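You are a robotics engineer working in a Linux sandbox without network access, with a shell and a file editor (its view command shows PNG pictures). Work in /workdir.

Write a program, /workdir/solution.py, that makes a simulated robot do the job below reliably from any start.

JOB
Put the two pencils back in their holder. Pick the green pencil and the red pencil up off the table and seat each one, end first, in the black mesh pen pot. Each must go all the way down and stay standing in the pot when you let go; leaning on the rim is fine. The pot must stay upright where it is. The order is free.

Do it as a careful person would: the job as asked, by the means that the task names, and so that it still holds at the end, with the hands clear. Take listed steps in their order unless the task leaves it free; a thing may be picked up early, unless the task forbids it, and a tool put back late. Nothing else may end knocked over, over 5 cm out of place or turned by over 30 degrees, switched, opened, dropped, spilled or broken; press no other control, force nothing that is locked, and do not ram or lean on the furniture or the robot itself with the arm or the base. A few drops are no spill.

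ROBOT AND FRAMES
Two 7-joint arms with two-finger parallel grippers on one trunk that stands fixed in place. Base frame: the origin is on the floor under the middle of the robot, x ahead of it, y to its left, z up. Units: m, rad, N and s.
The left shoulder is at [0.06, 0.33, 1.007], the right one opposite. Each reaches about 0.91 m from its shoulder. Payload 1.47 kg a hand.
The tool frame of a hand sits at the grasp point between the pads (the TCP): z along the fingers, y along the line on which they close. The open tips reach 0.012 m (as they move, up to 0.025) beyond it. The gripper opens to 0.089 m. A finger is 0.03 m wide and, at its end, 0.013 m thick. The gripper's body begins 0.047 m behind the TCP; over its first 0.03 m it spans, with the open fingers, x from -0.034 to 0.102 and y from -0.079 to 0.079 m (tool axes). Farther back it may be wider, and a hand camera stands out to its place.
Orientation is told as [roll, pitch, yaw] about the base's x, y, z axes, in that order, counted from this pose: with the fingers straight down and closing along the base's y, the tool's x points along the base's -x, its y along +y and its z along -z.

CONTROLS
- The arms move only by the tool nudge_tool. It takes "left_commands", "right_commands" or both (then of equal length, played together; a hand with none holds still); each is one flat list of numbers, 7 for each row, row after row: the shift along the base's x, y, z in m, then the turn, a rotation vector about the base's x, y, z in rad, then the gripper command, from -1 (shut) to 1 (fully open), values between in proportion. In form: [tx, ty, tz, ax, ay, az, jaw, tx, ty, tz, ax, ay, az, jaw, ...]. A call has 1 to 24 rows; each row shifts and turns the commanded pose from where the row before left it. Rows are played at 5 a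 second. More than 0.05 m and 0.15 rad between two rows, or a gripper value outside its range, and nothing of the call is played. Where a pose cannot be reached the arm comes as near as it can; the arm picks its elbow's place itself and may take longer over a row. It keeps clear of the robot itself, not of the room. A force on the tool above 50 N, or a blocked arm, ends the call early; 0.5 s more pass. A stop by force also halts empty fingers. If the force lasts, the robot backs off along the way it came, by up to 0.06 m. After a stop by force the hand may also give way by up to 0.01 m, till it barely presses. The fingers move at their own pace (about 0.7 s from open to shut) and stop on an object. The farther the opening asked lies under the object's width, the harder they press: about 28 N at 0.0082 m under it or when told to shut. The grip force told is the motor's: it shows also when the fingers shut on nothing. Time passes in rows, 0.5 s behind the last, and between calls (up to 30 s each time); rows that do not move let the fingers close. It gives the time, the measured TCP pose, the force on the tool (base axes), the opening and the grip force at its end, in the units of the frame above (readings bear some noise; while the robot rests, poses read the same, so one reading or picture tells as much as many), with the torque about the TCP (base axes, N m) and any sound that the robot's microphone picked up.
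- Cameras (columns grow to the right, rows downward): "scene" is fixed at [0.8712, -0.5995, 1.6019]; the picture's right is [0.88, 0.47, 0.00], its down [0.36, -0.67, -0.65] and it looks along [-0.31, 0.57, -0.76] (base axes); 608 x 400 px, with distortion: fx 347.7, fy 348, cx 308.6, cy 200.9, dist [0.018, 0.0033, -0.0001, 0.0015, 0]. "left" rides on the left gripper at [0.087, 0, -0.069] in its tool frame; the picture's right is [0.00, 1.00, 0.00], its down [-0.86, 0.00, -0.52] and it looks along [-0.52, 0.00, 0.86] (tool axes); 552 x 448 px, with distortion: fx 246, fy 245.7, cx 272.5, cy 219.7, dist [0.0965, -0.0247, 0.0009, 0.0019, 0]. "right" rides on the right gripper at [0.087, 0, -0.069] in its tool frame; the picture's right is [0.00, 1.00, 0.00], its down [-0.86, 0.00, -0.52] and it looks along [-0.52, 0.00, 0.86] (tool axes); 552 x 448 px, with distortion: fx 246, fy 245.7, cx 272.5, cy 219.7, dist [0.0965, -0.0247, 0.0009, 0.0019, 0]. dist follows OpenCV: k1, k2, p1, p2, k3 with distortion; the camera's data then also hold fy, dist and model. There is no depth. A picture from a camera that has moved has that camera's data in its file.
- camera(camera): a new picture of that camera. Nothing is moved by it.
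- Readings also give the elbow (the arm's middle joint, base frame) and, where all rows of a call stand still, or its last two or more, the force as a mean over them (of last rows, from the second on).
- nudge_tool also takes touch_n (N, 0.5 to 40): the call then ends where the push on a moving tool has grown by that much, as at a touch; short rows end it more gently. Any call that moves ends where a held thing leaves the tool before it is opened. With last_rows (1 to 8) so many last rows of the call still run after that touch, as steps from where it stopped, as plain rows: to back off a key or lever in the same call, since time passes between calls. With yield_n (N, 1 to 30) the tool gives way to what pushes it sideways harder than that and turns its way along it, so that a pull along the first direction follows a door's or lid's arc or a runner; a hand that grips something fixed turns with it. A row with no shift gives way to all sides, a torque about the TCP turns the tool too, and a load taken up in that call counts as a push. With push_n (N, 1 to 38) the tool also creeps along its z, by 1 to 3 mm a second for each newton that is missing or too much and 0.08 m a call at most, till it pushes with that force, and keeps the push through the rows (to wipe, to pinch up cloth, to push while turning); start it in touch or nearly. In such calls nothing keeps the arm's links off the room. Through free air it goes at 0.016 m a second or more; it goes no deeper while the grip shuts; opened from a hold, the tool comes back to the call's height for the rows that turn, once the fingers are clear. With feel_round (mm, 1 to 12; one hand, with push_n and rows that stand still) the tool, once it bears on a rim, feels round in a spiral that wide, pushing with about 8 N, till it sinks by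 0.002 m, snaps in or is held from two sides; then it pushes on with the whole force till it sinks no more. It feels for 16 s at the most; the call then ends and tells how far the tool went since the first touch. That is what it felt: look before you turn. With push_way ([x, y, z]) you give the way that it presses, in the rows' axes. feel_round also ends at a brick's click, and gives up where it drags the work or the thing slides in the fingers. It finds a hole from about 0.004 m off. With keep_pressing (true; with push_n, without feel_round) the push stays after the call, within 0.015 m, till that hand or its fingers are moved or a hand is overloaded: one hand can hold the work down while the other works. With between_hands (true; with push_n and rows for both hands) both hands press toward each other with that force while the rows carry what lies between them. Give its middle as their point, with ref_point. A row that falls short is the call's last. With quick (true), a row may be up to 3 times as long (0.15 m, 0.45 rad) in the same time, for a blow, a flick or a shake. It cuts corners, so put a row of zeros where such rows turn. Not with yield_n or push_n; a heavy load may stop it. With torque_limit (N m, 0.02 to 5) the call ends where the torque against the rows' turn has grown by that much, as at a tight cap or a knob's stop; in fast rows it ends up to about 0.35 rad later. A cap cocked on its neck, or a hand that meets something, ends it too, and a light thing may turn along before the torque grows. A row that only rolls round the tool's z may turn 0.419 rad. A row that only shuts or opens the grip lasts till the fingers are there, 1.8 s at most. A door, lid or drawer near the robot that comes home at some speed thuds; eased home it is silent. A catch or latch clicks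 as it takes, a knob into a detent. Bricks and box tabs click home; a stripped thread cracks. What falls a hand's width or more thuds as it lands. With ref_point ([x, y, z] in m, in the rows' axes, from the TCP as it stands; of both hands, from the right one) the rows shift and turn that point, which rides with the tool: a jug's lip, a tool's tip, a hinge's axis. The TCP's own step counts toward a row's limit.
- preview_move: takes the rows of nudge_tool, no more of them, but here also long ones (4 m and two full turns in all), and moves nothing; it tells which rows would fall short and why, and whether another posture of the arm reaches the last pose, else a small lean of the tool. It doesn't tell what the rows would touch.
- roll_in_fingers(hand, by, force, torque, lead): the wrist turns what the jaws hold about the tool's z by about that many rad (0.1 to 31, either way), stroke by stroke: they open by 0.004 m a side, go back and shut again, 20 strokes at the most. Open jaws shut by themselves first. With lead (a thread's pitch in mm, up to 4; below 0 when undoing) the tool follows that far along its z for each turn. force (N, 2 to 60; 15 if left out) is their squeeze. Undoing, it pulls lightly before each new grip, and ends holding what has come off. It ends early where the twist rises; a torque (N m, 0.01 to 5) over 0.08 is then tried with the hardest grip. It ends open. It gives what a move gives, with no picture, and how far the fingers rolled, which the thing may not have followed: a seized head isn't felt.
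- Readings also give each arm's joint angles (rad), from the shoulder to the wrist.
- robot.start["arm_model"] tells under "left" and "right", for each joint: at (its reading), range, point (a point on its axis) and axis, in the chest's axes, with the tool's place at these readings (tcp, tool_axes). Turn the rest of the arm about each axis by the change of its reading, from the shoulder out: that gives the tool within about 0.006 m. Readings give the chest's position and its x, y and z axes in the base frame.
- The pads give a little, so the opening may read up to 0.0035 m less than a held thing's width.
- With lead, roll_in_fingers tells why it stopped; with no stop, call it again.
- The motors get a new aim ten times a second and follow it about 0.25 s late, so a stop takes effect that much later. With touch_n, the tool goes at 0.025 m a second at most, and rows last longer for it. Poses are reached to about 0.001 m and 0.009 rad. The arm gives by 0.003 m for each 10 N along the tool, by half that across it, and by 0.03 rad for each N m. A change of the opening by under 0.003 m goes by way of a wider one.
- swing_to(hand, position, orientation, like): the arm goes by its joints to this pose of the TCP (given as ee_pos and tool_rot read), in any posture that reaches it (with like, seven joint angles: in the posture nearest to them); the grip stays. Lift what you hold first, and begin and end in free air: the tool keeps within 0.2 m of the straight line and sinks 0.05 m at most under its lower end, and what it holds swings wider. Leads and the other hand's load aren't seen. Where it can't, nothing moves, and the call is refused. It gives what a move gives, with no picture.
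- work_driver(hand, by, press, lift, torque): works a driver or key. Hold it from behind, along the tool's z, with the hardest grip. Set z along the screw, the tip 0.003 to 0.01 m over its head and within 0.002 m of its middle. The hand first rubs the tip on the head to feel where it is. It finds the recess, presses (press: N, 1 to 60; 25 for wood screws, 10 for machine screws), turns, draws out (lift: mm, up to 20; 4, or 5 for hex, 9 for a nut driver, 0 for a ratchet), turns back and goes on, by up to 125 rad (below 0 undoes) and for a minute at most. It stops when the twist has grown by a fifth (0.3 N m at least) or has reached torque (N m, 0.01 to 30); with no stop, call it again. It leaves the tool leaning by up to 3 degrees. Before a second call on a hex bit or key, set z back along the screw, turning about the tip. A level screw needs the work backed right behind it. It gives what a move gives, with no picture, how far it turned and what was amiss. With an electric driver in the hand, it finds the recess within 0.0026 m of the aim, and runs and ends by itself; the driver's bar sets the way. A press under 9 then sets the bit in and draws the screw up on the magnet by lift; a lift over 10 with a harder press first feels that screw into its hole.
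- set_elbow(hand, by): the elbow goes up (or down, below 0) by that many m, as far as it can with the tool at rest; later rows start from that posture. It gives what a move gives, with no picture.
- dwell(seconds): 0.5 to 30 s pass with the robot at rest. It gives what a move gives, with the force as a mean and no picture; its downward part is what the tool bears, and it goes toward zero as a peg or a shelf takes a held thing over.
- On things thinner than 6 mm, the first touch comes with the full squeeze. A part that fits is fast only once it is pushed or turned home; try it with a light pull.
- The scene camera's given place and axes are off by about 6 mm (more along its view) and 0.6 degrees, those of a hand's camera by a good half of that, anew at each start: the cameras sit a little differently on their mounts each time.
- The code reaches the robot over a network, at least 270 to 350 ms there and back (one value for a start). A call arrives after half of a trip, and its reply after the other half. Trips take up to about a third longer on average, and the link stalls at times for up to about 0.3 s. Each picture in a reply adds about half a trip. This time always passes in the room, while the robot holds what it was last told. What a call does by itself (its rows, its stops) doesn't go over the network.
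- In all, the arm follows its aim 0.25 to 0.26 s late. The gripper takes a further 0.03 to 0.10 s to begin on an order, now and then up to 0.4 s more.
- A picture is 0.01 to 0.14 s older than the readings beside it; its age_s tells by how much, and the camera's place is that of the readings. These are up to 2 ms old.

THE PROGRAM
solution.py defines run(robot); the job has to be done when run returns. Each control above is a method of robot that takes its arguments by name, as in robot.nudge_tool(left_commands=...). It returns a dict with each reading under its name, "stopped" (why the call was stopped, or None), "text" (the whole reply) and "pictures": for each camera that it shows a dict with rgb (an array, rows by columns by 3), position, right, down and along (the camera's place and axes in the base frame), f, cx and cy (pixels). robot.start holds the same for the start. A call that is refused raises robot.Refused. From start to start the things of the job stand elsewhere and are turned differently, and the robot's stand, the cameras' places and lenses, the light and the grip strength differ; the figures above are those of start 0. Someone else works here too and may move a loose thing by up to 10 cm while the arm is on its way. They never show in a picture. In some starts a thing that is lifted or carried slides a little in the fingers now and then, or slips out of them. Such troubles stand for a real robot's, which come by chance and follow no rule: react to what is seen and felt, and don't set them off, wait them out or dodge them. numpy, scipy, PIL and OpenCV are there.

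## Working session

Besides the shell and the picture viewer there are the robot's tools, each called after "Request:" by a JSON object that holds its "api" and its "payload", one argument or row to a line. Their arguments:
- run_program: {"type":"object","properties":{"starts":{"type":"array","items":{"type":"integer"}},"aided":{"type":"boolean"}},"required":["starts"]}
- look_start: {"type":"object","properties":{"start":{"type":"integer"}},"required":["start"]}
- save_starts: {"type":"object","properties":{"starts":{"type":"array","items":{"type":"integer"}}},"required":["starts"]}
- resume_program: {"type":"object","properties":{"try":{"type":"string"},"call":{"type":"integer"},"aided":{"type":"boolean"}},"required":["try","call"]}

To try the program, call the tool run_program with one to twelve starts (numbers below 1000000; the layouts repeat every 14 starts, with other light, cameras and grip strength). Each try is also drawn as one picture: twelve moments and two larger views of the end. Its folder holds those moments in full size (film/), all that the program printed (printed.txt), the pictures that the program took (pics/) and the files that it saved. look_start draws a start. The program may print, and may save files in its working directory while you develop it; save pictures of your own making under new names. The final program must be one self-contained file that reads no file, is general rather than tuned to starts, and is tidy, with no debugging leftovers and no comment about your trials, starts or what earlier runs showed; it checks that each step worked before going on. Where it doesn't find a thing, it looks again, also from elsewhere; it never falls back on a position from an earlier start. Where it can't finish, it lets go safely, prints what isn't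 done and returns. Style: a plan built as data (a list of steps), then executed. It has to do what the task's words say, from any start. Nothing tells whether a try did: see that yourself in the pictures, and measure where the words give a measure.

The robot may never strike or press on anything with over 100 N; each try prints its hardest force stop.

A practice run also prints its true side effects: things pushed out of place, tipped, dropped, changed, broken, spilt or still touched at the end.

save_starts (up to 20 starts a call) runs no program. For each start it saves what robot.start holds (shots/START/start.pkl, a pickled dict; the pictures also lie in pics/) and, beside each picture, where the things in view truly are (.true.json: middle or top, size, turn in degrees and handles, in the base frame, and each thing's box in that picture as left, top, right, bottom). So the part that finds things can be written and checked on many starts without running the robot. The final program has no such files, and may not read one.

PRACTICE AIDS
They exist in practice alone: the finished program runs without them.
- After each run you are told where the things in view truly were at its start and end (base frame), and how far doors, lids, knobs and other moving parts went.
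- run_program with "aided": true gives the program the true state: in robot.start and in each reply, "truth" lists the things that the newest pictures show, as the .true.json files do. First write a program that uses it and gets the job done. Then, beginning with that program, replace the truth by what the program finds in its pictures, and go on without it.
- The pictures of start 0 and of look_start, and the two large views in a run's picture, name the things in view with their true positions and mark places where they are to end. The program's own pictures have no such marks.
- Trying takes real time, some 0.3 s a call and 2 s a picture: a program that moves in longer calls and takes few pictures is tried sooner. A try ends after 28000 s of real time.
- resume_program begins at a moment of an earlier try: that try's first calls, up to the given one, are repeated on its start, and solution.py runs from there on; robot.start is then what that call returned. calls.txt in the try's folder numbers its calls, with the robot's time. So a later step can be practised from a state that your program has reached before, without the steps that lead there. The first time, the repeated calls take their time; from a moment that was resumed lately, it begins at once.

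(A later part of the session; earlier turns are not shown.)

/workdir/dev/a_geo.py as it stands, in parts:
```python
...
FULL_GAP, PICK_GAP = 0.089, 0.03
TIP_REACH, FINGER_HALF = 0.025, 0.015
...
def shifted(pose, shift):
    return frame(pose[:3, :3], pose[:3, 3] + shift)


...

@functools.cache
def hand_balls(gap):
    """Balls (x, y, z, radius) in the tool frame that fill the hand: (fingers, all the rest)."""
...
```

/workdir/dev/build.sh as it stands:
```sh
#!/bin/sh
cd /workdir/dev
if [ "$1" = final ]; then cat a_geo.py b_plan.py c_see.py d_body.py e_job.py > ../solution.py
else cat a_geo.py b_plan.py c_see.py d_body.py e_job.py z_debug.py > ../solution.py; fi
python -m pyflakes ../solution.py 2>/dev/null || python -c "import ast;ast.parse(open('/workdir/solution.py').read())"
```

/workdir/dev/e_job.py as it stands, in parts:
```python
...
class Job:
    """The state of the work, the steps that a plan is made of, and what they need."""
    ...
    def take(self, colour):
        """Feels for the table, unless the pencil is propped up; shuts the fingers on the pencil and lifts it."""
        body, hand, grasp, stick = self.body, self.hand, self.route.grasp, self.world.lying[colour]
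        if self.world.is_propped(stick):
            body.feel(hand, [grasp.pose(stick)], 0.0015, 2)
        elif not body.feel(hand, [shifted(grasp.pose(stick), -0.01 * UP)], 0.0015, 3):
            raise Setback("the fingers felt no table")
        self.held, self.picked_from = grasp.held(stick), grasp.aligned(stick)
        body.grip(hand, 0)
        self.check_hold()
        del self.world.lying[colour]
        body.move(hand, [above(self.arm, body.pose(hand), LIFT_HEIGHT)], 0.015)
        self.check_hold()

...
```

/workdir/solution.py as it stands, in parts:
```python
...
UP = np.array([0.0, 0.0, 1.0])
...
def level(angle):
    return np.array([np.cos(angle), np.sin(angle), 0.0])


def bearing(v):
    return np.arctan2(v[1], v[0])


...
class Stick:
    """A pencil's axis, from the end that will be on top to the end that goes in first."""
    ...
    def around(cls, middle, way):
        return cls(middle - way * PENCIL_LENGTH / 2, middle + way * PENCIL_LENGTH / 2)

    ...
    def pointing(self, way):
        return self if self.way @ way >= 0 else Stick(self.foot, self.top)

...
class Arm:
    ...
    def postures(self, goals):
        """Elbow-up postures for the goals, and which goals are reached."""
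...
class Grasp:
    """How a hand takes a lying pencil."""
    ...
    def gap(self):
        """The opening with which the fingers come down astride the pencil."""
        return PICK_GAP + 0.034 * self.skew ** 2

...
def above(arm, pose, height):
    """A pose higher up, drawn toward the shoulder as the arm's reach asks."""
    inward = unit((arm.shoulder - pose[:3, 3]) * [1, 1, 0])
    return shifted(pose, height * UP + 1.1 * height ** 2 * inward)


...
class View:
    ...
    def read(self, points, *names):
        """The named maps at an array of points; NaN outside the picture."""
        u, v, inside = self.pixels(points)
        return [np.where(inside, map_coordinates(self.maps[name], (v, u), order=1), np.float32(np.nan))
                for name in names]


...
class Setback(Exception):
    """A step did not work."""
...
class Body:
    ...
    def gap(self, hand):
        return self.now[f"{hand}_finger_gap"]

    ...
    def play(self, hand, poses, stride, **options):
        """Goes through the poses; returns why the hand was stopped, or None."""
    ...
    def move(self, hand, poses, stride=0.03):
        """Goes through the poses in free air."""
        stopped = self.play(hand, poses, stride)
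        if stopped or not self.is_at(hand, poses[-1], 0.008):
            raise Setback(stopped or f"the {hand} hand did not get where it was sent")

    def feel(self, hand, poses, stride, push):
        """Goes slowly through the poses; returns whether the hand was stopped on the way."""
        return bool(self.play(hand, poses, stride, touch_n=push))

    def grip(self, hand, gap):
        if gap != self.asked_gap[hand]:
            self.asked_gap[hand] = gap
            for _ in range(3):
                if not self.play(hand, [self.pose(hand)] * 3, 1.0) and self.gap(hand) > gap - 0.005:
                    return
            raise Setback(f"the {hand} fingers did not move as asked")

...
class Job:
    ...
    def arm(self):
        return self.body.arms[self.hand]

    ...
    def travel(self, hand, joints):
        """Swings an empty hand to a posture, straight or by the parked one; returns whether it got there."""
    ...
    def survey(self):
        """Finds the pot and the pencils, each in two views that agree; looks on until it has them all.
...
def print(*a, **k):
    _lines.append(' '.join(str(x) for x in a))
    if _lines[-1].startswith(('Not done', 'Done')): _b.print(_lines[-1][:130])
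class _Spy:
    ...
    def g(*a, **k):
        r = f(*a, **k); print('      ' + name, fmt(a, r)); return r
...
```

```bash
cd /workdir/dev; sed -n '161,182p;208,229p' ../runs/014_start66/debug.txt | grep -v "find_lying\|find_pot" | sed -e 's/q \[[^]]*\]//' | cut -c1-200 ;  grep -n "camera left" ../runs/014_start66/debug.txt | sed -n '8,22p' | cut -c1-100; sed -n '91,113p' ../runs/014_start73/debug.txt | grep -v "find_lying\|find_pot" | sed -e 's/q \[[^]]*\]//' | cut -c1-200
```

```text
      route left Grasp(way=array([0.8334, 0.5526, 0.    ]), tilt=0.5, flip=-1, back=0.086, skew=-1.0, depth=0.0) Rest(place=Stick(top=array([0.664, 0.016, 0.764]), foot=array([ 0.664, -0.156,  0.764])
   [68] t=193.4 swing_to right rows=0 [0.6365, -0.2069, 1.0145] gap 0.0887 0.1 F [0.0, -0.2, 0.2]   
   [69] t=194.9 swing_to left rows=0 [0.7502, 0.248, 1.0388] gap 0.0888 0.0 F [-0.3, 0.1, -0.3]   
green pencil: approach
   [70] t=197.2 nudge_tool left rows=6 [0.8052, 0.2419, 0.8992] gap 0.0888 0.1 F [0.2, 0.2, -1.1]   
   [71] camera left [('cil', [0.816, 0.239, 0.764], 35.0, 0), ('pot', [0.861, -0.162, 0.809], -10.0, 0), ('cil', [0.876, -0.16, 0.835], 179.0, 109)]
   [72] camera right [('cil', [0.816, 0.239, 0.764], 35.0, 0), ('pot', [0.861, -0.162, 0.809], -10.0, 0), ('cil', [0.876, -0.16, 0.835], 179.0, 109)]
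      find_again left green [0.8184 0.245  0.764 ] 35
   [73] t=200.0 nudge_tool left rows=3 [0.8052, 0.2418, 0.8996] gap 0.0641 0.1 F [0.8, 0.9, 0.7]   
   [74] t=201.1 nudge_tool left rows=1 [0.8038, 0.2464, 0.899] gap 0.0641 0.1 F [-0.6, -0.1, 0.0]   
   [75] t=206.1 nudge_tool left rows=21 [0.8171, 0.2448, 0.8031] gap 0.0641 0.0 F [0.4, 0.1, 0.1]   
   [76] camera left [('cil', [0.816, 0.239, 0.764], 35.0, 0), ('pot', [0.861, -0.162, 0.809], -10.0, 0), ('cil', [0.876, -0.16, 0.835], 179.0, 109)]
   [77] camera right [('cil', [0.816, 0.239, 0.764], 35.0, 0), ('pot', [0.861, -0.162, 0.809], -10.0, 0), ('cil', [0.876, -0.16, 0.835], 179.0, 109)]
      find_again left green [0.8117 0.2424 0.764 ] 35
green pencil: take
   [78] t=211.1 nudge_tool left rows=16 [0.8182, 0.2451, 0.7849] gap 0.0641 0.3 F [0.2, 0.3, 1.4]  stopped in row 15 (left hand): the force on the tool changed by as much as was asked; the commanded p
   [79] t=212.9 nudge_tool left rows=3 [0.8213, 0.2456, 0.7953] gap 0.0 22.0 F [-1.0, -0.4, 9.6]   
Setback: the pencil is not in the fingers
   [80] t=215.2 nudge_tool left rows=3 [0.8214, 0.2457, 0.7949] gap 0.0301 0.2 F [0.6, 0.0, -0.5]   
   [81] t=218.0 nudge_tool left rows=10 [0.7614, 0.2527, 1.0078] gap 0.0301 0.1 F [-0.2, -0.3, 0.1]   
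      route left Grasp(way=array([0.9245, 0.3812, 0.    ]), tilt=0.5, flip=1, back=0.086, skew=-1.0, depth=0.0) Rest(place=Stick(top=array([0.664, 0.016, 0.764]), foot=array([ 0.664, -0.156,  0.764]))
   [89] t=252.4 swing_to right rows=0 [0.6356, -0.2078, 1.0135] gap 0.0887 0.0 F [0.1, -0.5, -0.6]   
   [90] t=257.2 swing_to left rows=0 [0.7496, 0.2475, 1.0389] gap 0.0885 0.0 F [-0.8, 0.0, 0.6]   
green pencil: approach
   [91] t=259.4 nudge_tool left rows=6 [0.8044, 0.241, 0.8983] gap 0.0885 0.0 F [-1.0, -0.9, -0.6]   
   [92] camera left [('cil', [0.815, 0.24, 0.764], 23.0, 54), ('pot', [0.861, -0.162, 0.809], -10.0, 0), ('cil', [0.876, -0.16, 0.835], 179.0, 109)]
   [93] camera right [('cil', [0.815, 0.24, 0.764], 23.0, 54), ('pot', [0.861, -0.162, 0.809], -10.0, 0), ('cil', [0.876, -0.16, 0.835], 179.0, 109)]
      find_again left green [0.824  0.2408 0.764 ] 23
   [94] t=262.4 nudge_tool left rows=3 [0.8052, 0.2411, 0.8998] gap 0.0638 0.0 F [1.0, -0.1, 0.2]   
   [95] t=263.5 nudge_tool left rows=1 [0.8086, 0.2431, 0.8986] gap 0.0638 0.0 F [0.4, 0.8, -0.1]   
   [96] t=268.6 nudge_tool left rows=21 [0.8223, 0.2412, 0.8022] gap 0.0638 0.1 F [0.4, 0.1, -0.5]   
   [97] camera left [('cil', [0.815, 0.24, 0.764], 23.0, 54), ('pot', [0.861, -0.162, 0.809], -10.0, 0), ('cil', [0.876, -0.16, 0.835], 179.0, 109)]
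   [98] camera right [('cil', [0.815, 0.24, 0.764], 23.0, 54), ('pot', [0.861, -0.162, 0.809], -10.0, 0), ('cil', [0.876, -0.16, 0.835], 179.0, 109)]
      find_again left green [0.8221 0.2402 0.764 ] 23
green pencil: take
   [99] t=273.9 nudge_tool left rows=16 [0.8228, 0.2415, 0.7851] gap 0.0638 0.0 F [0.4, 0.6, 0.2]  stopped in row 16 (left hand): the force on the tool changed by as much as was asked; the commanded p
   [100] t=276.1 nudge_tool left rows=3 [0.8257, 0.2396, 0.7951] gap 0.0 22.1 F [1.4, -0.3, 9.6]   
Setback: the pencil is not in the fingers
   [101] t=278.3 nudge_tool left rows=3 [0.8257, 0.2394, 0.7946] gap 0.03 0.1 F [-0.8, -0.4, -0.2]   
   [102] t=281.1 nudge_tool left rows=10 [0.7658, 0.2474, 1.0088] gap 0.03 0.0 F [-0.2, 0.4, -0.1]   
119:   [51] camera left [('cil', [0.816, 0.239, 0.764], 35.0, 0), ('pot', [0.861, -0.162, 0.809], -1
126:   [55] camera left [('cil', [0.816, 0.239, 0.764], 35.0, 0), ('pot', [0.861, -0.162, 0.809], -1
130:   [58] camera left [('cil', [0.816, 0.239, 0.764], 35.0, 0), ('pot', [0.861, -0.162, 0.809], -1
140:   [65] camera left [('cil', [0.816, 0.239, 0.764], 35.0, 0), ('pot', [0.861, -0.162, 0.809], -1
166:   [71] camera left [('cil', [0.816, 0.239, 0.764], 35.0, 0), ('pot', [0.861, -0.162, 0.809], -1
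173:   [76] camera left [('cil', [0.816, 0.239, 0.764], 35.0, 0), ('pot', [0.861, -0.162, 0.809], -1
187:   [86] camera left [('cil', [0.815, 0.24, 0.764], 23.0, 54), ('pot', [0.861, -0.162, 0.809], -1
213:   [92] camera left [('cil', [0.815, 0.24, 0.764], 23.0, 54), ('pot', [0.861, -0.162, 0.809], -1
220:   [97] camera left [('cil', [0.815, 0.24, 0.764], 23.0, 54), ('pot', [0.861, -0.162, 0.809], -1
234:   [107] camera left [('cil', [0.813, 0.243, 0.764], 9.0, 36), ('pot', [0.861, -0.162, 0.809], -
260:   [113] camera left [('cil', [0.813, 0.243, 0.764], 9.0, 36), ('pot', [0.861, -0.162, 0.809], -
267:   [118] camera left [('cil', [0.813, 0.243, 0.764], 9.0, 36), ('pot', [0.861, -0.162, 0.809], -
281:   [128] camera left [('cil', [0.812, 0.245, 0.764], -1.0, 54), ('pot', [0.861, -0.162, 0.809], 
307:   [134] camera left [('cil', [0.812, 0.245, 0.764], -1.0, 54), ('pot', [0.861, -0.162, 0.809], 
314:   [139] camera left [('cil', [0.812, 0.245, 0.764], -1.0, 54), ('pot', [0.861, -0.162, 0.809], 
      route right Grasp(way=array([ 0.0414, -0.9991, -0.    ]), tilt=0.5, flip=-1, back=0.04, skew=1.0, depth=0.0) Seat(heading=np.float64(0.757624489297308), lean=0.25, aside=0.0)
   [33] t=99.7 swing_to left rows=0 [0.6505, -0.0751, 1.0145] gap 0.089 0.1 F [-0.3, 0.6, -0.4]   
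   [34] t=105.2 swing_to right rows=0 [0.6367, -0.31, 1.0388] gap 0.0889 0.0 F [-0.3, -0.6, 0.6]   
red pencil: approach
   [35] t=107.3 nudge_tool right rows=6 [0.694, -0.3077, 0.9018] gap 0.0889 0.3 F [-0.1, 0.0, 1.1]   
   [36] camera right [('cil', [0.687, 0.066, 0.764], -54.0, 0), ('pot', [0.784, -0.25, 0.809], 135.0, 0), ('cil', [0.708, -0.35, 0.764], 92.0, 86)]
   [37] camera left [('cil', [0.687, 0.066, 0.764], -54.0, 0), ('pot', [0.784, -0.25, 0.809], 135.0, 0), ('cil', [0.708, -0.35, 0.764], 92.0, 86)]
      find_again right red [ 0.7065 -0.344   0.764 ] 92
   [38] t=110.4 nudge_tool right rows=3 [0.6933, -0.3082, 0.9002] gap 0.0635 0.1 F [-0.3, -0.2, 0.1]   
   [39] t=111.5 nudge_tool right rows=1 [0.6889, -0.2979, 0.8988] gap 0.0635 0.1 F [-0.4, 0.6, 0.1]   
   [40] t=116.7 nudge_tool right rows=21 [0.7037, -0.2974, 0.8031] gap 0.0635 0.1 F [0.1, -0.3, -0.6]   
   [41] camera right [('cil', [0.687, 0.066, 0.764], -54.0, 0), ('pot', [0.784, -0.25, 0.809], 135.0, 0), ('cil', [0.708, -0.35, 0.764], 92.0, 86)]
   [42] camera left [('cil', [0.687, 0.066, 0.764], -54.0, 0), ('pot', [0.784, -0.25, 0.809], 135.0, 0), ('cil', [0.708, -0.35, 0.764], 92.0, 86)]
      find_again right red [ 0.7032 -0.3402  0.764 ] 92
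red pencil: take
   [43] t=121.9 nudge_tool right rows=16 [0.7022, -0.2974, 0.7851] gap 0.0635 0.1 F [0.5, 0.4, 0.8]  stopped in row 14 (right hand): the force on the tool changed by as much as was asked; the commande
   [44] t=124.2 nudge_tool right rows=3 [0.7057, -0.2974, 0.7929] gap 0.0061 24.4 F [0.2, -0.5, 9.3]   
   [45] t=125.6 nudge_tool right rows=4 [0.7017, -0.2976, 0.8003] gap 0.0001 19.9 F [-0.4, -1.3, 1.8]  stopped in row 3 (right hand): the held thing left the tool; the commanded pose is now the measur
Setback: stopped in row 3 (right hand): the held thing left the tool; the commanded pose is now the measured one
   [46] t=127.6 nudge_tool right rows=3 [0.7008, -0.2977, 0.7976] gap 0.03 0.0 F [-0.3, -0.7, 0.5]   
   [47] t=130.6 nudge_tool right rows=10 [0.6461, -0.2998, 1.0199] gap 0.03 0.1 F [-0.6, -0.2, -0.3]   
```

```bash
cd /workdir/dev; python - <<'EOF'
s=open('a_geo.py').read()
old='''@functools.cache
def hand_balls(gap):'''
new='''def tip_reach(gap):
    """How far the fingertips stand out beyond the TCP; they draw back as they open."""
    return TIP_REACH - 0.013 * ((gap - 0.015) / (FULL_GAP - 0.015)) ** 2


@functools.cache
def hand_balls(gap):'''
assert old in s
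open('a_geo.py','w').write(s.replace(old,new))
s=open('e_job.py').read()
old='''            raise Setback("the fingers felt no table")
        self.held, self.picked_from'''
new='''            raise Setback("the fingers felt no table")
        elif grasp.gap > PICK_GAP:
            pose = body.pose(hand)
            body.move(hand, [shifted(pose, (tip_reach(grasp.gap) - tip_reach(PICK_GAP)) * pose[:3, 2])])
        self.held, self.picked_from'''
assert old in s
open('e_job.py','w').write(s.replace(old,new))
EOF
cat > x_skew.py <<'EOF'

_bias=Job.bias
def _b3(self,h,g):
    want=1.0 if len(self.failed_grasps)<2 else 0.66 if len(self.failed_grasps)<4 else 0
    return _bias(self,h,g)-(12 if abs(g.skew)==want else 0)
Job.bias=_b3
EOF
./build.sh; cat x_skew.py >> ../solution.py
```

```text
(no output)
```

Request:
{"api": "run_program", "payload": {
  "starts": [66,73,76,64],
  "aided": true
}}

```text
start 66: the program ran to its end; ended at 458 s after 180 calls; force stops 0; side effects: none; picture: runs/015_start66/film.png
truly, at the start (base frame, m): pencil middle [0.816, 0.239, 0.764], turned 35.0 degrees; pen pot middle [0.861, -0.162, 0.809], turned -10.0 degrees; pencil middle [0.735, -0.225, 0.764], turned -124.0 degrees
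truly, at the end (base frame, m): pencil middle [0.879, -0.165, 0.836], turned -159.0 degrees; pen pot middle [0.861, -0.162, 0.809], turned -10.0 degrees; pencil middle [0.876, -0.156, 0.836], turned 18.0 degrees
truly, parts that move: corner rounder lever turns from 0 (shut) to 16 (open) degrees: -0 at the start, -0 to -0 on the way, -0 at the end; punch pliers handle turns from 0 (shut) to 19 (open) degrees: -0 at the start, -0 to -0 on the way, -0 at the end; corner rounder punch slides from 0 (shut) to 7 (open) mm: -0 at the start, -0 to -0 on the way, -0 at the end; finished flipbook cover turns from 0 (shut) to 160 (open) degrees: -0 at the start, -0 to -0 on the way, -0 at the end; white flipbook page turns from 0 (shut) to 125 (open) degrees: -0 at the start, -0 to -0 on the way, -0 at the end; finished flipbook flap turns from -8 (shut) to 150 (open) degrees: -0 at the start, -0 to -0 on the way, -0 at the end; closure flap turns from 0 (shut) to 178 (open) degrees: 163 at the start, 163 to 163 on the way, 163 at the end
Done: both pencils stand in the pot.

start 73: the program ran to its end; ended at 420 s after 173 calls; force stops 0; side effects: none; picture: runs/015_start73/film.png
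truly, at the start (base frame, m): pencil middle [0.687, 0.066, 0.764], turned -54.0 degrees; pen pot middle [0.784, -0.25, 0.809], turned 135.0 degrees; pencil middle [0.765, -0.416, 0.764], turned 94.0 degrees
truly, at the end (base frame, m): pencil middle [0.795, -0.263, 0.836], turned -38.0 degrees; pen pot middle [0.784, -0.25, 0.809], turned 135.0 degrees; pencil middle [0.798, -0.255, 0.835], turned 143.0 degrees
truly, parts that move: punch pliers handle turns from 0 (shut) to 19 (open) degrees: -0 at the start, -0 to -0 on the way, -0 at the end; closure flap turns from 0 (shut) to 178 (open) degrees: 163 at the start, 163 to 163 on the way, 163 at the end; black flipbook cover turns from 0 (shut) to 178 (open) degrees: -0 at the start, -0 to -0 on the way, -0 at the end; finished flipbook flap turns from -8 (shut) to 150 (open) degrees: -0 at the start, -0 to -0 on the way, -0 at the end; corner rounder lever turns from 0 (shut) to 16 (open) degrees: -0 at the start, -0 to -0 on the way, -0 at the end; corner rounder punch slides from 0 (shut) to 7 (open) mm: -0 at the start, -0 to -0 on the way, -0 at the end; finished flipbook cover turns from 0 (shut) to 160 (open) degrees: -0 at the start, -0 to -0 on the way, -0 at the end
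Done: both pencils stand in the pot.

start 76: the program ran to its end; ended at 327 s after 140 calls; force stops 0; side effects: tag was pushed out of place; tag was pushed out of place; picture: runs/015_start76/film.png
truly, at the start (base frame, m): pencil middle [0.798, 0.051, 0.764], turned -49.0 degrees; pen pot middle [0.815, -0.165, 0.809], turned -41.0 degrees; pencil middle [0.686, -0.3, 0.764], turned 87.0 degrees
truly, at the end (base frame, m): pencil middle [0.83, -0.157, 0.835], turned -168.0 degrees; pen pot middle [0.815, -0.165, 0.809], turned -41.0 degrees; pencil middle [0.83, -0.165, 0.835], turned -168.0 degrees
truly, parts that move: corner rounder lever turns from 0 (shut) to 16 (open) degrees: -0 at the start, -0 to -0 on the way, -0 at the end; punch pliers handle turns from 0 (shut) to 19 (open) degrees: -0 at the start, -0 to -0 on the way, -0 at the end; finished flipbook cover turns from 0 (shut) to 160 (open) degrees: -0 at the start, -0 to -0 on the way, -0 at the end; finished flipbook flap turns from -8 (shut) to 150 (open) degrees: -0 at the start, -0 to -0 on the way, -0 at the end; corner rounder punch slides from 0 (shut) to 7 (open) mm: -0 at the start, -0 to -0 on the way, -0 at the end
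Done: both pencils stand in the pot.

start 64: the program ran to its end; ended at 470 s after 178 calls; force stops 0; side effects: none; picture: runs/015_start64/film.png
truly, at the start (base frame, m): pencil middle [0.634, 0.236, 0.764], turned -35.0 degrees; pen pot middle [0.78, 0.13, 0.809], turned 24.0 degrees; pencil middle [0.673, -0.357, 0.764], turned -143.0 degrees
truly, at the end (base frame, m): pencil middle [0.794, 0.122, 0.836], turned -36.0 degrees; pen pot middle [0.78, 0.13, 0.809], turned 24.0 degrees; pencil middle [0.799, 0.107, 0.847], turned -9.0 degrees
truly, parts that move: corner rounder lever turns from 0 (shut) to 16 (open) degrees: -0 at the start, -0 to -0 on the way, -0 at the end; punch pliers handle turns from 0 (shut) to 19 (open) degrees: -0 at the start, -0 to -0 on the way, -0 at the end; closure flap turns from 0 (shut) to 178 (open) degrees: 163 at the start, 163 to 163 on the way, 163 at the end; finished flipbook cover turns from 0 (shut) to 160 (open) degrees: -0 at the start, -0 to -0 on the way, -0 at the end; finished flipbook flap turns from -8 (shut) to 150 (open) degrees: -0 at the start, -0 to -0 on the way, -0 at the end
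Done: both pencils stand in the pot.
```

```bash
cd /workdir/dev; for s in 66 73 76 64; do echo == $s; grep -n "Setback\|   route" ../runs/015_start$s/debug.txt | sed -e 's/np.float64//; s/way=array([^)]*), //; s/Rest(place.*/Rest/' | cut -c1-170; done; grep -v "find_lying\|find_pot\|preview" ../runs/015_start76/debug.txt | sed -e 's/q \[[^]]*\]//' | cut -c1-180 | sed -n '50,135p'
```

```text
== 66
19:      route right Grasp(tilt=0.5, flip=-1, back=0.04, skew=1.0, depth=0.0) Seat(heading=(-0.2368847694441218), lean=0.25, aside=0.0)
39:Setback: the pencil is not in the fingers
66:      route right Grasp(tilt=0.5, flip=-1, back=0.04, skew=1.0, depth=0.0) Seat(heading=(-0.2313041277202853), lean=0.25, aside=0.0)
87:Setback: the pencil is not in the fingers
114:      route right Grasp(tilt=0.5, flip=-1, back=0.04, skew=-0.66, depth=0.0) Seat(heading=(0.6508369010546773), lean=0.25, aside=0.0)
134:Setback: the pencil is not in the fingers
161:      route right Grasp(tilt=0.5, flip=-1, back=0.04, skew=-0.66, depth=0.0) Seat(heading=(0.6508369010546773), lean=0.25, aside=0.0)
181:Setback: the pencil is not in the fingers
208:      route right Grasp(tilt=0.0, flip=-1, back=0.04, skew=0.0, depth=0.0) Seat(heading=(0.2086958722797147), lean=0.25, aside=0.0)
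275:      route left Grasp(tilt=0.2, flip=-1, back=0.04, skew=0.0, depth=0.0) Rest
331:      route right Grasp(tilt=0.0, flip=-1, back=0.04, skew=0.0, depth=0.0) Seat(heading=(0.20989490886924245), lean=0.1, aside=-0.016)
== 73
19:      route right Grasp(tilt=0.5, flip=-1, back=0.04, skew=-1.0, depth=0.0) Seat(heading=(0.7689832767650502), lean=0.25, aside=0.0)
58:Setback: the pencil is not in the fingers
86:      route right Grasp(tilt=0.5, flip=1, back=0.04, skew=-1.0, depth=0.0) Seat(heading=(0.7589922739963403), lean=0.25, aside=0.0)
106:Setback: the pencil is not in the fingers
134:      route right Grasp(tilt=0.7, flip=1, back=0.04, skew=-0.66, depth=0.0) Seat(heading=(0.538856633723813), lean=0.25, aside=0.0)
154:Setback: the pencil is not in the fingers
181:      route right Grasp(tilt=0.5, flip=-1, back=0.04, skew=-0.66, depth=0.0) Seat(heading=(-0.7823755107026921), lean=0.25, aside=0.0)
256:      route right Grasp(tilt=0.5, flip=1, back=0.027, skew=-0.66, depth=0.0) Seat(heading=(-0.5515924604109337), lean=0.2, aside=0.016)
276:Setback: the pencil is not in the fingers
303:      route right Grasp(tilt=0.7, flip=1, back=0.04, skew=0.0, depth=0.0) Seat(heading=(-0.34237551070269207), lean=0.2, aside=0.016)
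== 76
19:      route right Grasp(tilt=0.5, flip=-1, back=0.04, skew=1.0, depth=0.0) Seat(heading=(-0.44459458411816144), lean=0.25, aside=0.0)
47:Setback: the chosen grasp no longer fits
72:      route right Grasp(tilt=0.0, flip=-1, back=0.04, skew=0.0, depth=0.0) Seat(heading=(0.22062003966159183), lean=0.25, aside=0.0)
141:      route right Grasp(tilt=0.7, flip=1, back=0.04, skew=1.0, depth=0.0) Seat(heading=(-0.2181175713197174), lean=0.1, aside=0.016)
161:Setback: the pencil is not in the fingers
188:      route right Grasp(tilt=0.7, flip=1, back=0.04, skew=0.66, depth=0.0) Seat(heading=(-0.23031444291312772), lean=0.1, aside=0.016)
210:Setback: the pencil is not in the fingers
238:      route right Grasp(tilt=0.5, flip=1, back=0.027, skew=0.66, depth=0.0) Seat(heading=(0.8696855570868723), lean=0.1, aside=0.016)
== 64
19:      route left Grasp(tilt=0.5, flip=-1, back=0.04, skew=-1.0, depth=0.0) Seat(heading=(-0.9315090249994668), lean=0.25, aside=0.0)
135:      route right Grasp(tilt=0.5, flip=-1, back=0.04, skew=1.0, depth=0.0) Seat(heading=(0.12453997106572862), lean=0.1, aside=-0.016)
155:Setback: the pencil is not in the fingers
204:      route right Grasp(tilt=0.5, flip=-1, back=0.04, skew=1.0, depth=0.0) Seat(heading=(0.12417740541761296), lean=0.1, aside=-0.016)
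224:Setback: the pencil is not in the fingers
273:      route right Grasp(tilt=0.5, flip=-1, back=0.04, skew=-0.66, depth=0.0) Seat(heading=(0.12417740541761296), lean=0.1, aside=-0.016)
293:Setback: the pencil is not in the fingers
343:      route right Grasp(tilt=0.5, flip=-1, back=0.04, skew=-0.66, depth=0.0) Seat(heading=(0.12355224366824852), lean=0.1, aside=-0.016)
363:Setback: the pencil is not in the fingers
413:      route right Grasp(tilt=0.0, flip=-1, back=0.04, skew=0.0, depth=0.0) Seat(heading=(-0.09707168355110218), lean=0.1, aside=-0.016)
   [34] camera left [('cil', [0.798, 0.051, 0.764], -49.0, 0), ('pot', [0.815, -0.165, 0.809], -41.0, 0), ('cil', [0.739, -0.221, 0.764], 87.0, 0)]
      find_again right red [ 0.7374 -0.2169  0.764 ] 87
red pencil: take
   [35] t=74.1 nudge_tool right rows=16 [0.7361, -0.2604, 0.7852] gap 0.0304 0.0 F [-0.2, 0.0, 1.4]  stopped in row 12 (right hand): the force on the tool changed by as much as was
   [36] t=75.9 nudge_tool right rows=3 [0.7362, -0.2604, 0.7854] gap 0.0075 28.5 F [0.2, 0.3, 0.4]   
   [37] t=77.5 nudge_tool right rows=4 [0.7332, -0.2606, 0.8303] gap 0.0075 27.7 F [-0.5, 0.8, -1.6]   
red pencil: carry
   [38] camera left [('cil', [0.798, 0.051, 0.764], -49.0, 0), ('pot', [0.815, -0.165, 0.809], -41.0, 0), ('cil', [0.735, -0.221, 0.809], 87.0, 4)]
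   [40] t=82.0 nudge_tool right rows=13 [0.7865, -0.2286, 0.9486] gap 0.0075 28.2 F [-0.3, -0.3, -0.2]   
   [41] t=85.4 nudge_tool right rows=12 [0.8139, -0.1616, 1.0284] gap 0.0075 27.7 F [0.0, 0.6, -0.2]   
red pencil: aim
   [42] camera left [('cil', [0.798, 0.051, 0.764], -49.0, 0), ('pot', [0.815, -0.165, 0.809], -41.0, 0), ('cil', [0.824, -0.158, 0.985], -169.0, 76)]
      find_held 0.60 off 0.0050 mid [-0.046   0.      0.0252] prior [-0.046  0.     0.021]
   [43] t=87.1 nudge_tool right rows=1 [0.8128, -0.1622, 1.0292] gap 0.0075 28.0 F [0.5, 0.0, 0.2]   
red pencil: lower
   [44] t=90.5 nudge_tool right rows=13 [0.813, -0.1626, 0.9909] gap 0.0075 28.1 F [0.0, 0.1, 0.3]   
   [45] t=93.7 nudge_tool right rows=12 [0.8137, -0.161, 0.9561] gap 0.0075 27.8 F [-0.4, -0.6, -0.7]   
   [46] camera left [('cil', [0.798, 0.051, 0.764], -49.0, 0), ('pot', [0.815, -0.165, 0.809], -41.0, 0), ('cil', [0.824, -0.159, 0.913], -167.0, 76)]
   [47] t=98.1 nudge_tool right rows=15 [0.8138, -0.1637, 0.9143] gap 0.0075 27.9 F [-0.4, 0.2, -0.4]   
   [48] t=101.5 nudge_tool right rows=13 [0.8142, -0.1623, 0.8948] gap 0.0075 26.9 F [-0.5, 0.6, -1.1]   
   [49] t=103.4 nudge_tool right rows=13 [0.814, -0.161, 0.8907] gap 0.0075 28.5 F [-0.1, -0.1, 1.3]  stopped in row 5 (right hand): the force on the tool changed by as much as was
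   [50] camera left [('cil', [0.798, 0.051, 0.764], -49.0, 0), ('pot', [0.815, -0.165, 0.809], -41.0, 0), ('cil', [0.824, -0.159, 0.848], -167.0, 76)]
red pencil: release
   [51] t=105.5 nudge_tool right rows=3 [0.814, -0.161, 0.8909] gap 0.0299 0.1 F [-0.4, 0.1, 0.5]   
   [52] t=108.3 nudge_tool right rows=10 [0.7245, -0.1819, 1.0119] gap 0.0299 0.1 F [0.2, 0.1, -1.2]   
   [53] t=110.3 nudge_tool right rows=3 [0.7248, -0.1816, 1.0124] gap 0.0885 0.0 F [-0.6, 0.9, -0.4]   
red pencil: confirm_standing
   [54] t=112.4 swing_to left rows=0 [0.7234, 0.0156, 1.0069] gap 0.0886 0.1 F [0.7, -0.2, -0.3]   
   [55] t=115.7 swing_to right rows=0 [0.7066, -0.3285, 1.0075] gap 0.0885 0.0 F [-0.5, 0.8, 0.2]   
   [56] camera left [('cil', [0.798, 0.051, 0.764], -49.0, 0), ('pot', [0.815, -0.165, 0.809], -41.0, 0), ('cil', [0.83, -0.163, 0.835], -169.0, 54)]
   [57] camera right [('cil', [0.798, 0.051, 0.764], -49.0, 0), ('pot', [0.815, -0.165, 0.809], -41.0, 0), ('cil', [0.83, -0.163, 0.835], -169.0, 54)]
   [58] camera scene [('cil', [0.798, 0.051, 0.764], -49.0, 0), ('pot', [0.815, -0.165, 0.809], -41.0, 0), ('cil', [0.83, -0.163, 0.835], -169.0, 54)]
      find_at_pot green | standing []  | propped [0.5] [ 0.771  -0.1514  0.862 ]
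      find_at_pot red | standing [0.83 0.81] [ 0.8292 -0.1583  0.8339] | propped [0.92] [ 0.8064 -0.1207  0.862 ]
green pencil: choose_seat
      route right Grasp(way=array([ 0.6528, -0.7576, -0.    ]), tilt=0.7, flip=1, back=0.04, skew=1.0, depth=0.0) Seat(heading=np.float64(-0.2181175713197174), lean=0.1, aside=0.01
   [59] t=130.6 swing_to left rows=0 [0.7264, 0.2402, 1.045] gap 0.0886 0.0 F [1.1, -0.4, 0.4]   
   [60] t=133.0 swing_to right rows=0 [0.7069, 0.0441, 1.0383] gap 0.0885 0.0 F [0.2, 0.7, 0.2]   
green pencil: approach
   [61] t=135.0 nudge_tool right rows=5 [0.7535, 0.0734, 0.9003] gap 0.0885 0.1 F [0.3, -0.2, -0.7]   
   [62] camera right [('cil', [0.798, 0.051, 0.764], -49.0, 0), ('pot', [0.815, -0.165, 0.809], -41.0, 0), ('cil', [0.83, -0.163, 0.835], -169.0, 54)]
   [63] camera left [('cil', [0.798, 0.051, 0.764], -49.0, 0), ('pot', [0.815, -0.165, 0.809], -41.0, 0), ('cil', [0.83, -0.163, 0.835], -169.0, 54)]
      find_again right green [0.8022 0.0472 0.764 ] 131
   [64] t=137.9 nudge_tool right rows=3 [0.7534, 0.0733, 0.8999] gap 0.0641 0.1 F [0.8, -1.0, 0.2]   
   [65] t=139.0 nudge_tool right rows=1 [0.7558, 0.0736, 0.8984] gap 0.0641 0.2 F [-0.3, 0.4, -0.9]   
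   [66] t=144.0 nudge_tool right rows=21 [0.7671, 0.0801, 0.8021] gap 0.0641 0.0 F [-0.5, -0.4, -0.3]   
   [67] camera right [('cil', [0.798, 0.051, 0.764], -49.0, 0), ('pot', [0.815, -0.165, 0.809], -41.0, 0), ('cil', [0.83, -0.163, 0.835], -169.0, 54)]
   [68] camera left [('cil', [0.798, 0.051, 0.764], -49.0, 0), ('pot', [0.815, -0.165, 0.809], -41.0, 0), ('cil', [0.83, -0.163, 0.835], -169.0, 54)]
      find_again right green [0.8022 0.0472 0.764 ] 131
green pencil: take
   [69] t=148.9 nudge_tool right rows=16 [0.7668, 0.0815, 0.785] gap 0.0641 0.5 F [0.2, -0.1, 0.8]  stopped in row 15 (right hand): the force on the tool changed by as much as was 
   [70] t=149.9 nudge_tool right rows=1 [0.764, 0.0808, 0.7882] gap 0.0641 0.1 F [-0.6, 0.2, -0.5]   
   [71] t=151.8 nudge_tool right rows=3 [0.7654, 0.0827, 0.795] gap 0.0 21.6 F [0.7, -0.1, 5.4]   
Setback: the pencil is not in the fingers
   [72] t=154.0 nudge_tool right rows=3 [0.7654, 0.0827, 0.7953] gap 0.0297 0.0 F [0.0, 0.3, -0.7]   
   [73] t=156.9 nudge_tool right rows=10 [0.7176, 0.0552, 1.0153] gap 0.0297 0.1 F [-0.2, 1.4, 1.5]   
   [74] t=159.0 nudge_tool right rows=3 [0.7178, 0.055, 1.0148] gap 0.0883 0.1 F [0.2, 0.9, -0.8]   
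   [75] t=164.5 swing_to left rows=0 [0.4866, 0.0476, 1.0356] gap 0.0886 0.0 F [-0.3, -0.5, -0.4]   
   [76] t=167.2 swing_to right rows=0 [0.7056, -0.3343, 1.0072] gap 0.0883 0.1 F [-0.9, 0.3, 0.1]   
   [77] camera left [('cil', [0.812, 0.073, 0.764], -22.0, 126), ('pot', [0.815, -0.165, 0.809], -41.0, 0), ('cil', [0.83, -0.163, 0.835], -169.0, 54)]
   [78] camera right [('cil', [0.812, 0.073, 0.764], -22.0, 126), ('pot', [0.815, -0.165, 0.809], -41.0, 0), ('cil', [0.83, -0.163, 0.835], -169.0, 54)]
   [79] camera scene [('cil', [0.812, 0.073, 0.764], -22.0, 126), ('pot', [0.815, -0.165, 0.809], -41.0, 0), ('cil', [0.83, -0.163, 0.835], -169.0, 54)]
      find_at_pot green | standing []  | propped [0.39] [ 0.7962 -0.134   0.862 ]
      find_at_pot red | standing [0.79 0.79] [ 0.8322 -0.1673  0.8339] | propped [0.48 0.36] [ 0.8599 -0.1693  0.8447]
green pencil: choose_seat
      route right Grasp(way=array([ 0.9257, -0.3782, -0.    ]), tilt=0.7, flip=1, back=0.04, skew=0.66, depth=0.0) Seat(heading=np.float64(-0.23031444291312772), lean=0.1, aside=0.
   [80] t=181.9 swing_to left rows=0 [0.4527, 0.4299, 1.1455] gap 0.0886 0.1 F [-0.1, 0.2, -0.3]   
   [81] t=185.2 swing_to left rows=0 [0.7328, 0.2313, 1.0451] gap 0.0886 0.0 F [0.7, -0.1, -0.1]   
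   [82] t=187.8 swing_to right rows=0 [0.7062, 0.0502, 1.0386] gap 0.0883 0.1 F [-0.1, -1.5, 0.4]   
green pencil: approach
   [83] t=189.8 nudge_tool right rows=6 [0.7533, 0.0775, 0.9013] gap 0.0883 0.0 F [0.7, -0.3, 0.7]   
   [84] camera right [('cil', [0.812, 0.073, 0.764], -22.0, 126), ('pot', [0.815, -0.165, 0.809], -41.0, 0), ('cil', [0.83, -0.163, 0.835], -169.0, 54)]
   [85] camera left [('cil', [0.812, 0.073, 0.764], -22.0, 126), ('pot', [0.815, -0.165, 0.809], -41.0, 0), ('cil', [0.83, -0.163, 0.835], -169.0, 54)]
      find_again right green [0.8175 0.0722 0.764 ] 158
   [86] t=192.9 nudge_tool right rows=3 [0.7522, 0.0773, 0.9001] gap 0.0448 0.1 F [0.0, -0.9, -0.4]   
   [87] t=194.0 nudge_tool right rows=1 [0.759, 0.0824, 0.8985] gap 0.0448 0.0 F [-0.2, -0.8, -0.2]   
   [88] t=199.1 nudge_tool right rows=21 [0.7691, 0.0881, 0.8015] gap 0.0448 0.1 F [-0.5, 0.4, 0.0]   
   [89] camera right [('cil', [0.812, 0.073, 0.764], -22.0, 126), ('pot', [0.815, -0.165, 0.809], -41.0, 0), ('cil', [0.83, -0.163, 0.835], -169.0, 54)]
   [90] camera left [('cil', [0.812, 0.073, 0.764], -22.0, 126), ('pot', [0.815, -0.165, 0.809], -41.0, 0), ('cil', [0.83, -0.163, 0.835], -169.0, 54)]
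      find_again right green [0.8164 0.0722 0.764 ] 157
green pencil: take
   [91] t=203.8 nudge_tool right rows=16 [0.7699, 0.0877, 0.7878] gap 0.0448 0.4 F [0.2, -0.4, 1.1]  stopped in row 14 (right hand): the force on the tool changed by as much as was
   [92] t=204.8 nudge_tool right rows=1 [0.7687, 0.0879, 0.7882] gap 0.0448 0.2 F [0.0, -0.9, 0.5]   
   [93] t=206.6 nudge_tool right rows=3 [0.7698, 0.0899, 0.7957] gap 0.0 23.0 F [0.9, -0.4, -0.2]  stopped in row 3 (right hand): the held thing left the tool; the commanded pose i
   [94] t=208.0 nudge_tool right rows=3 [0.7698, 0.0899, 0.7957] gap 0.0 23.2 F [0.7, -0.2, 0.7]   
Setback: the pencil is not in the fingers
```

View /workdir/runs/015_start76/film.png

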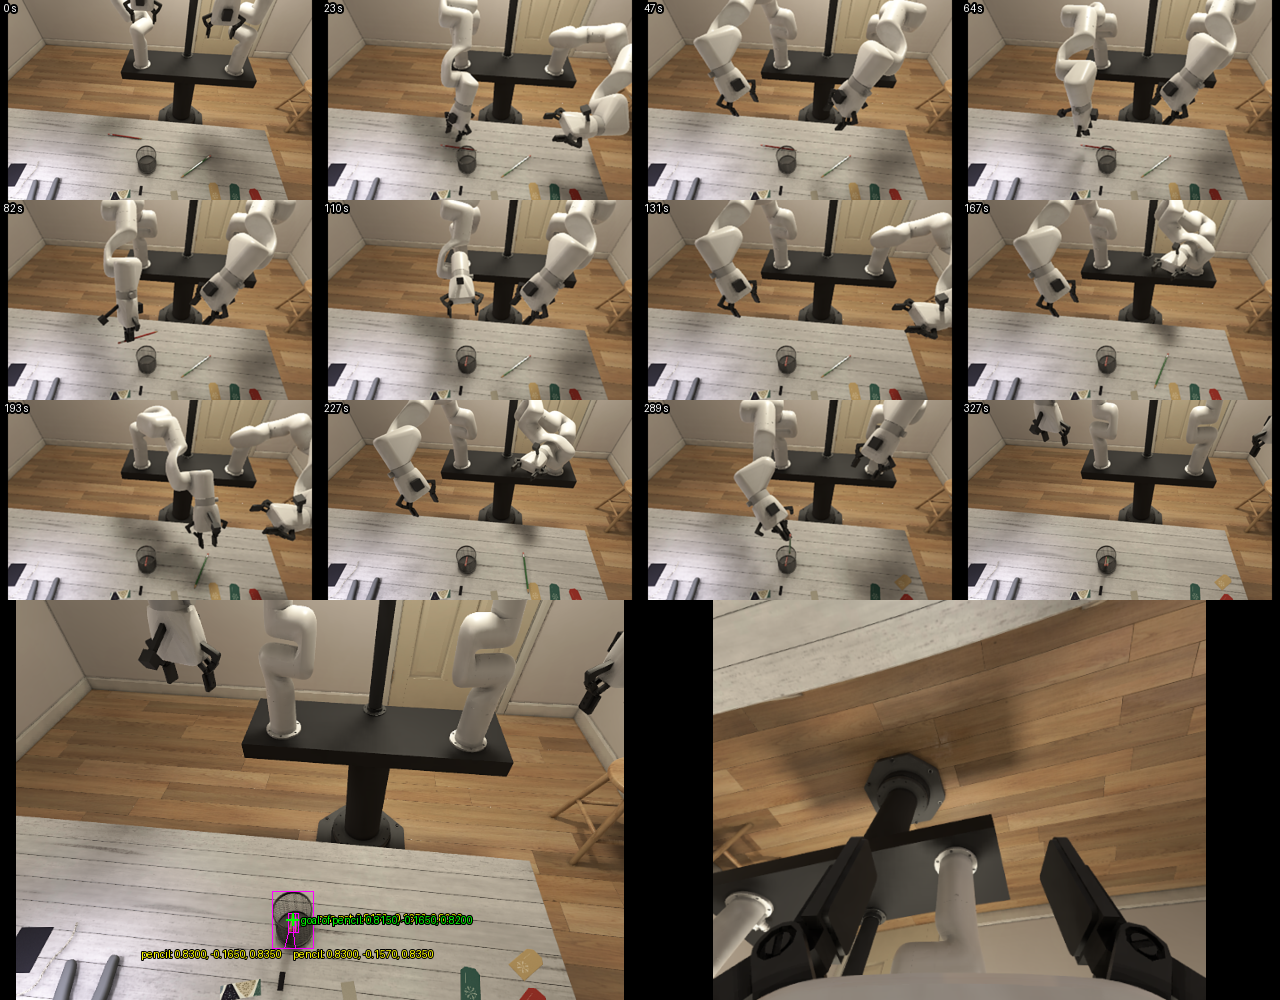

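```bash
cd /workdir/dev; cat t_cov.py; cat > x_pinch.py <<'EOF'

def _run(robot):
    job=Job(robot); body=job.body; job.survey(); w=job.world; arm=body.arms['right']
    def truth():
        for cam in ('right','scene','left'):
            t=[o for o in robot.camera(camera=cam)['truth'] if o['name']=='pencil' and o['centre'][1]<-0.1]
            if t: return t[0]
    o=truth(); st0=Stick.around(np.array(o['centre']),level(np.radians(o['yaw']))).pointing(level(0))
    trials=[(t,s,slow) for t,s in ((0.78,0.5),(0.78,0.66),(0.5,0.33),(0.5,0.66),(0.78,1.0),(0.7,0.33),(0.9,0.5),(0.65,0.5)) for slow in (0,1) for _ in range(2)]
    first_=True; out=[]
    for tilt,skew,slow in trials:
        st=Stick.around(np.array(o['centre']),level(np.radians(o['yaw']))).pointing(level(0))
        sg=-1 if bearing(st.way)>0 else 1
        g=Grasp(st.way,tilt,-1,0.04,sg*skew,0.0); pose=g.pose(st)
        if first_:
            q,ok=arm.postures(np.array([above(arm,pose,.25)])); job.travel('right',q[0]); first_=False
        body.play('right',[shifted(pose,.05*UP)],.03); body.grip('right',g.gap)
        body.play('right',[shifted(pose,.008*UP)],.012); hit=body.feel('right',[shifted(pose,-.01*UP)],.0015,3)
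        p=body.pose('right'); body.play('right',[shifted(p,(tip_reach(g.gap)-tip_reach(PICK_GAP))*p[:3,2])],.03); z0=body.pose('right')[2,3]
        if slow:
            gaps=np.arange(g.gap-0.004,0.008,-0.004)
            body.now=robot.nudge_tool(right_commands=[float(x) for a in gaps for x in [0,0,0,0,0,0,2*a/FULL_GAP-1]])
        try: body.grip('right',0)
        except Setback as e: pass
        dz=body.pose('right')[2,3]-z0; gap=body.gap('right')
        body.grip('right',0.03); body.play('right',[shifted(body.pose('right'),.05*UP)],.02)
        o2=truth(); d=(o2['yaw']-o['yaw']+90)%180-90; o=o2
        out.append(f"{tilt} {skew} {'slow' if slow else 'fast'} gap {gap*1e3:.1f} dz {dz*1e3:.1f} turned {sg*np.radians(d):.2f} at {o['centre'][:2]}")
        print(out[-1])
    open('res.txt','w').write('\n'.join(out)+'\n')
EOF
./build.sh; cat x_pinch.py >> ../solution.py
```

```text
import os; os.environ['OMP_NUM_THREADS']='1'; os.environ['OPENBLAS_NUM_THREADS']='1'
from t_plan import *
from multiprocessing import Pool
cv2.setNumThreads(1)
jobs={}
def case(a):
    i,c,mid,ang,other_in=a
    if i not in jobs: jobs[i]=Job(R(i))
    job=jobs[i]; w=job.world=world_of(i); o=COLOURS[c=='green']
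    if other_in: stand(w,o,bearing(w.pot-job.body.arms[HANDS[o=='red']].shoulder))
    st=w.lying[c]=Stick.around(np.array([*mid,.764]),level(ang))
    if w.pot_gap(st.balls())<-0.001 or mid[0]<job.table_map.front_edge+.01: return None
    t=time.time()
    acts=job.steps_for(c) if hasattr(job,'steps_for') else None
    r=job.seat_route(c); kind='direct'
    if r is None: r=job.relay_route(c); kind='relay' if r else 'none'
    for k in range(2):
        if r is None:
            s=job.slide_route(c)
            if not s: break
            kind+=' slide %s t%.1f k%.2f %.2f'%(s.hand[0],s.grasp.tilt,s.grasp.skew,(s.goal.place.middle-w.lying[c].middle)@s.grasp.way); w.lying[c]=s.goal.place
            r=job.seat_route(c)
            if r: kind+=' direct'
            else: r=job.relay_route(c); kind+=' relay' if r else ' none'
    return a,kind,round(w.pot_gap(st.balls()),3),round(time.time()-t),r and abs(r.grasp.skew)
def cases(mode):
    rng=np.random.default_rng(5); out=[]
    for i in range(14):
        w=world_of(i)
        for c,st in w.lying.items():
            if mode=='move':
                out+=[(i,c,tuple((st.middle+.095*level(k*np.pi/4+.2))[:2].round(3)),round(bearing(st.way),2),False) for k in range(8)]
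            else:
                for k in range(10): out.append((i,c,tuple((w.pot+rng.uniform(.045,.13)*level(rng.uniform(0,6.28)))[:2].round(3)),round(rng.uniform(0,3.14),2),bool(k%2)))
    return out
if __name__=='__main__':
    mode=sys.argv[1]
    todo=pickle.load(open(f'/tmp/none_{mode}.pkl','rb')) if len(sys.argv)>2 else cases(mode)
    with Pool(os.cpu_count()) as p: res=[r for r in p.map(case,todo,1) if r]
    import collections; print(mode,collections.Counter(r[1] for r in res))
    for r in res:
        if r[1]=='none' or len(sys.argv)>2: print(r[0][0],r[0][1],np.array(r[0][2]),int(np.degrees(r[0][3])),r[0][4],'pot',world_of(r[0][0]).pot[:2],*r[1:])
    if len(sys.argv)==2: pickle.dump([r[0] for r in res if r[1]=='none'],open(f'/tmp/none_{mode}.pkl','wb'))
```

Request:
{"api": "run_program", "payload": {
  "starts": [57],
  "aided": true
}}

```text
start 57: the program ran to its end; ended at 545 s after 306 calls; force stops 0; side effects: none; picture: runs/016_start57/film.png
truly, at the start (base frame, m): pencil middle [0.551, 0.291, 0.764], turned -99.0 degrees; pen pot middle [0.699, 0.185, 0.809], turned -32.0 degrees; pencil middle [0.659, -0.175, 0.764], turned -2.0 degrees
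truly, at the end (base frame, m): pencil middle [0.551, 0.291, 0.764], turned -99.0 degrees; pen pot middle [0.699, 0.185, 0.809], turned -32.0 degrees; pencil middle [0.633, -0.219, 0.764], turned 11.0 degrees; card scrap middle [0.72, 0.065, 0.76], turned -76.0 degrees; patterned paper strip middle [0.899, -0.152, 0.761]; black card strip middle [0.873, -0.075, 0.76]; punch pliers handle middle [0.952, -0.42, 0.771], turned to -0.0 degrees (shut 0.0, open 19.0)
truly, parts that move: punch pliers handle turns from 0 (shut) to 19 (open) degrees: -0 at the start, -0 to -0 on the way, -0 at the end
```

```bash
cd /workdir/dev; cat ../runs/016_start57/res.txt
```

```text
0.78 0.5 fast gap 0.0 dz 0.1 turned -0.02 at [0.611, -0.245]
0.78 0.5 fast gap 6.9 dz 3.0 turned 0.42 at [0.609, -0.226]
0.78 0.5 slow gap 0.0 dz 5.3 turned 0.17 at [0.611, -0.228]
0.78 0.5 slow gap 6.8 dz 1.8 turned 0.49 at [0.609, -0.25]
0.78 0.66 fast gap 7.5 dz 3.4 turned 0.56 at [0.611, -0.224]
0.78 0.66 fast gap 7.5 dz 2.3 turned 0.54 at [0.612, -0.251]
0.78 0.66 slow gap 8.1 dz 2.0 turned 0.52 at [0.613, -0.226]
0.78 0.66 slow gap 9.1 dz 1.9 turned 0.17 at [0.615, -0.234]
0.5 0.33 fast gap 7.1 dz 1.8 turned 0.30 at [0.615, -0.246]
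0.5 0.33 fast gap 6.6 dz 2.0 turned 0.28 at [0.617, -0.232]
0.5 0.33 slow gap 7.1 dz 0.1 turned 0.35 at [0.615, -0.247]
0.5 0.33 slow gap 6.1 dz 0.2 turned 0.33 at [0.617, -0.231]
0.5 0.66 fast gap 6.6 dz 2.0 turned 0.65 at [0.611, -0.259]
0.5 0.66 fast gap 6.9 dz 0.5 turned 0.68 at [0.619, -0.226]
0.5 0.66 slow gap 0.0 dz 5.1 turned 0.33 at [0.62, -0.237]
0.5 0.66 slow gap 7.1 dz 2.2 turned 0.49 at [0.622, -0.223]
0.78 1.0 fast gap 7.2 dz 1.6 turned 0.75 at [0.618, -0.256]
0.78 1.0 fast gap 0.1 dz 5.8 turned 0.61 at [0.627, -0.235]
0.78 1.0 slow gap 4.7 dz 4.8 turned 0.45 at [0.625, -0.255]
0.78 1.0 slow gap 7.6 dz 2.4 turned 0.82 at [0.624, -0.218]
0.7 0.33 fast gap 7.3 dz 0.5 turned 0.35 at [0.628, -0.233]
0.7 0.33 fast gap 6.7 dz 0.1 turned 0.31 at [0.629, -0.245]
0.7 0.33 slow gap 6.9 dz 1.1 turned 0.30 at [0.63, -0.231]
0.7 0.33 slow gap 6.7 dz 1.0 turned 0.28 at [0.63, -0.242]
0.9 0.5 fast gap 6.9 dz 2.3 turned 0.45 at [0.629, -0.22]
0.9 0.5 fast gap 7.2 dz 1.7 turned 0.35 at [0.631, -0.236]
0.9 0.5 slow gap 7.7 dz 1.8 turned 0.37 at [0.63, -0.219]
0.9 0.5 slow gap 8.1 dz 1.9 turned 0.37 at [0.632, -0.235]
0.65 0.5 fast gap 6.9 dz 3.2 turned 0.47 at [0.629, -0.214]
0.65 0.5 fast gap 7.1 dz 2.9 turned 0.40 at [0.633, -0.232]
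0.65 0.5 slow gap 6.8 dz 0.7 turned 0.51 at [0.628, -0.208]
0.65 0.5 slow gap 7.7 dz 1.5 turned 0.30 at [0.633, -0.219]
```

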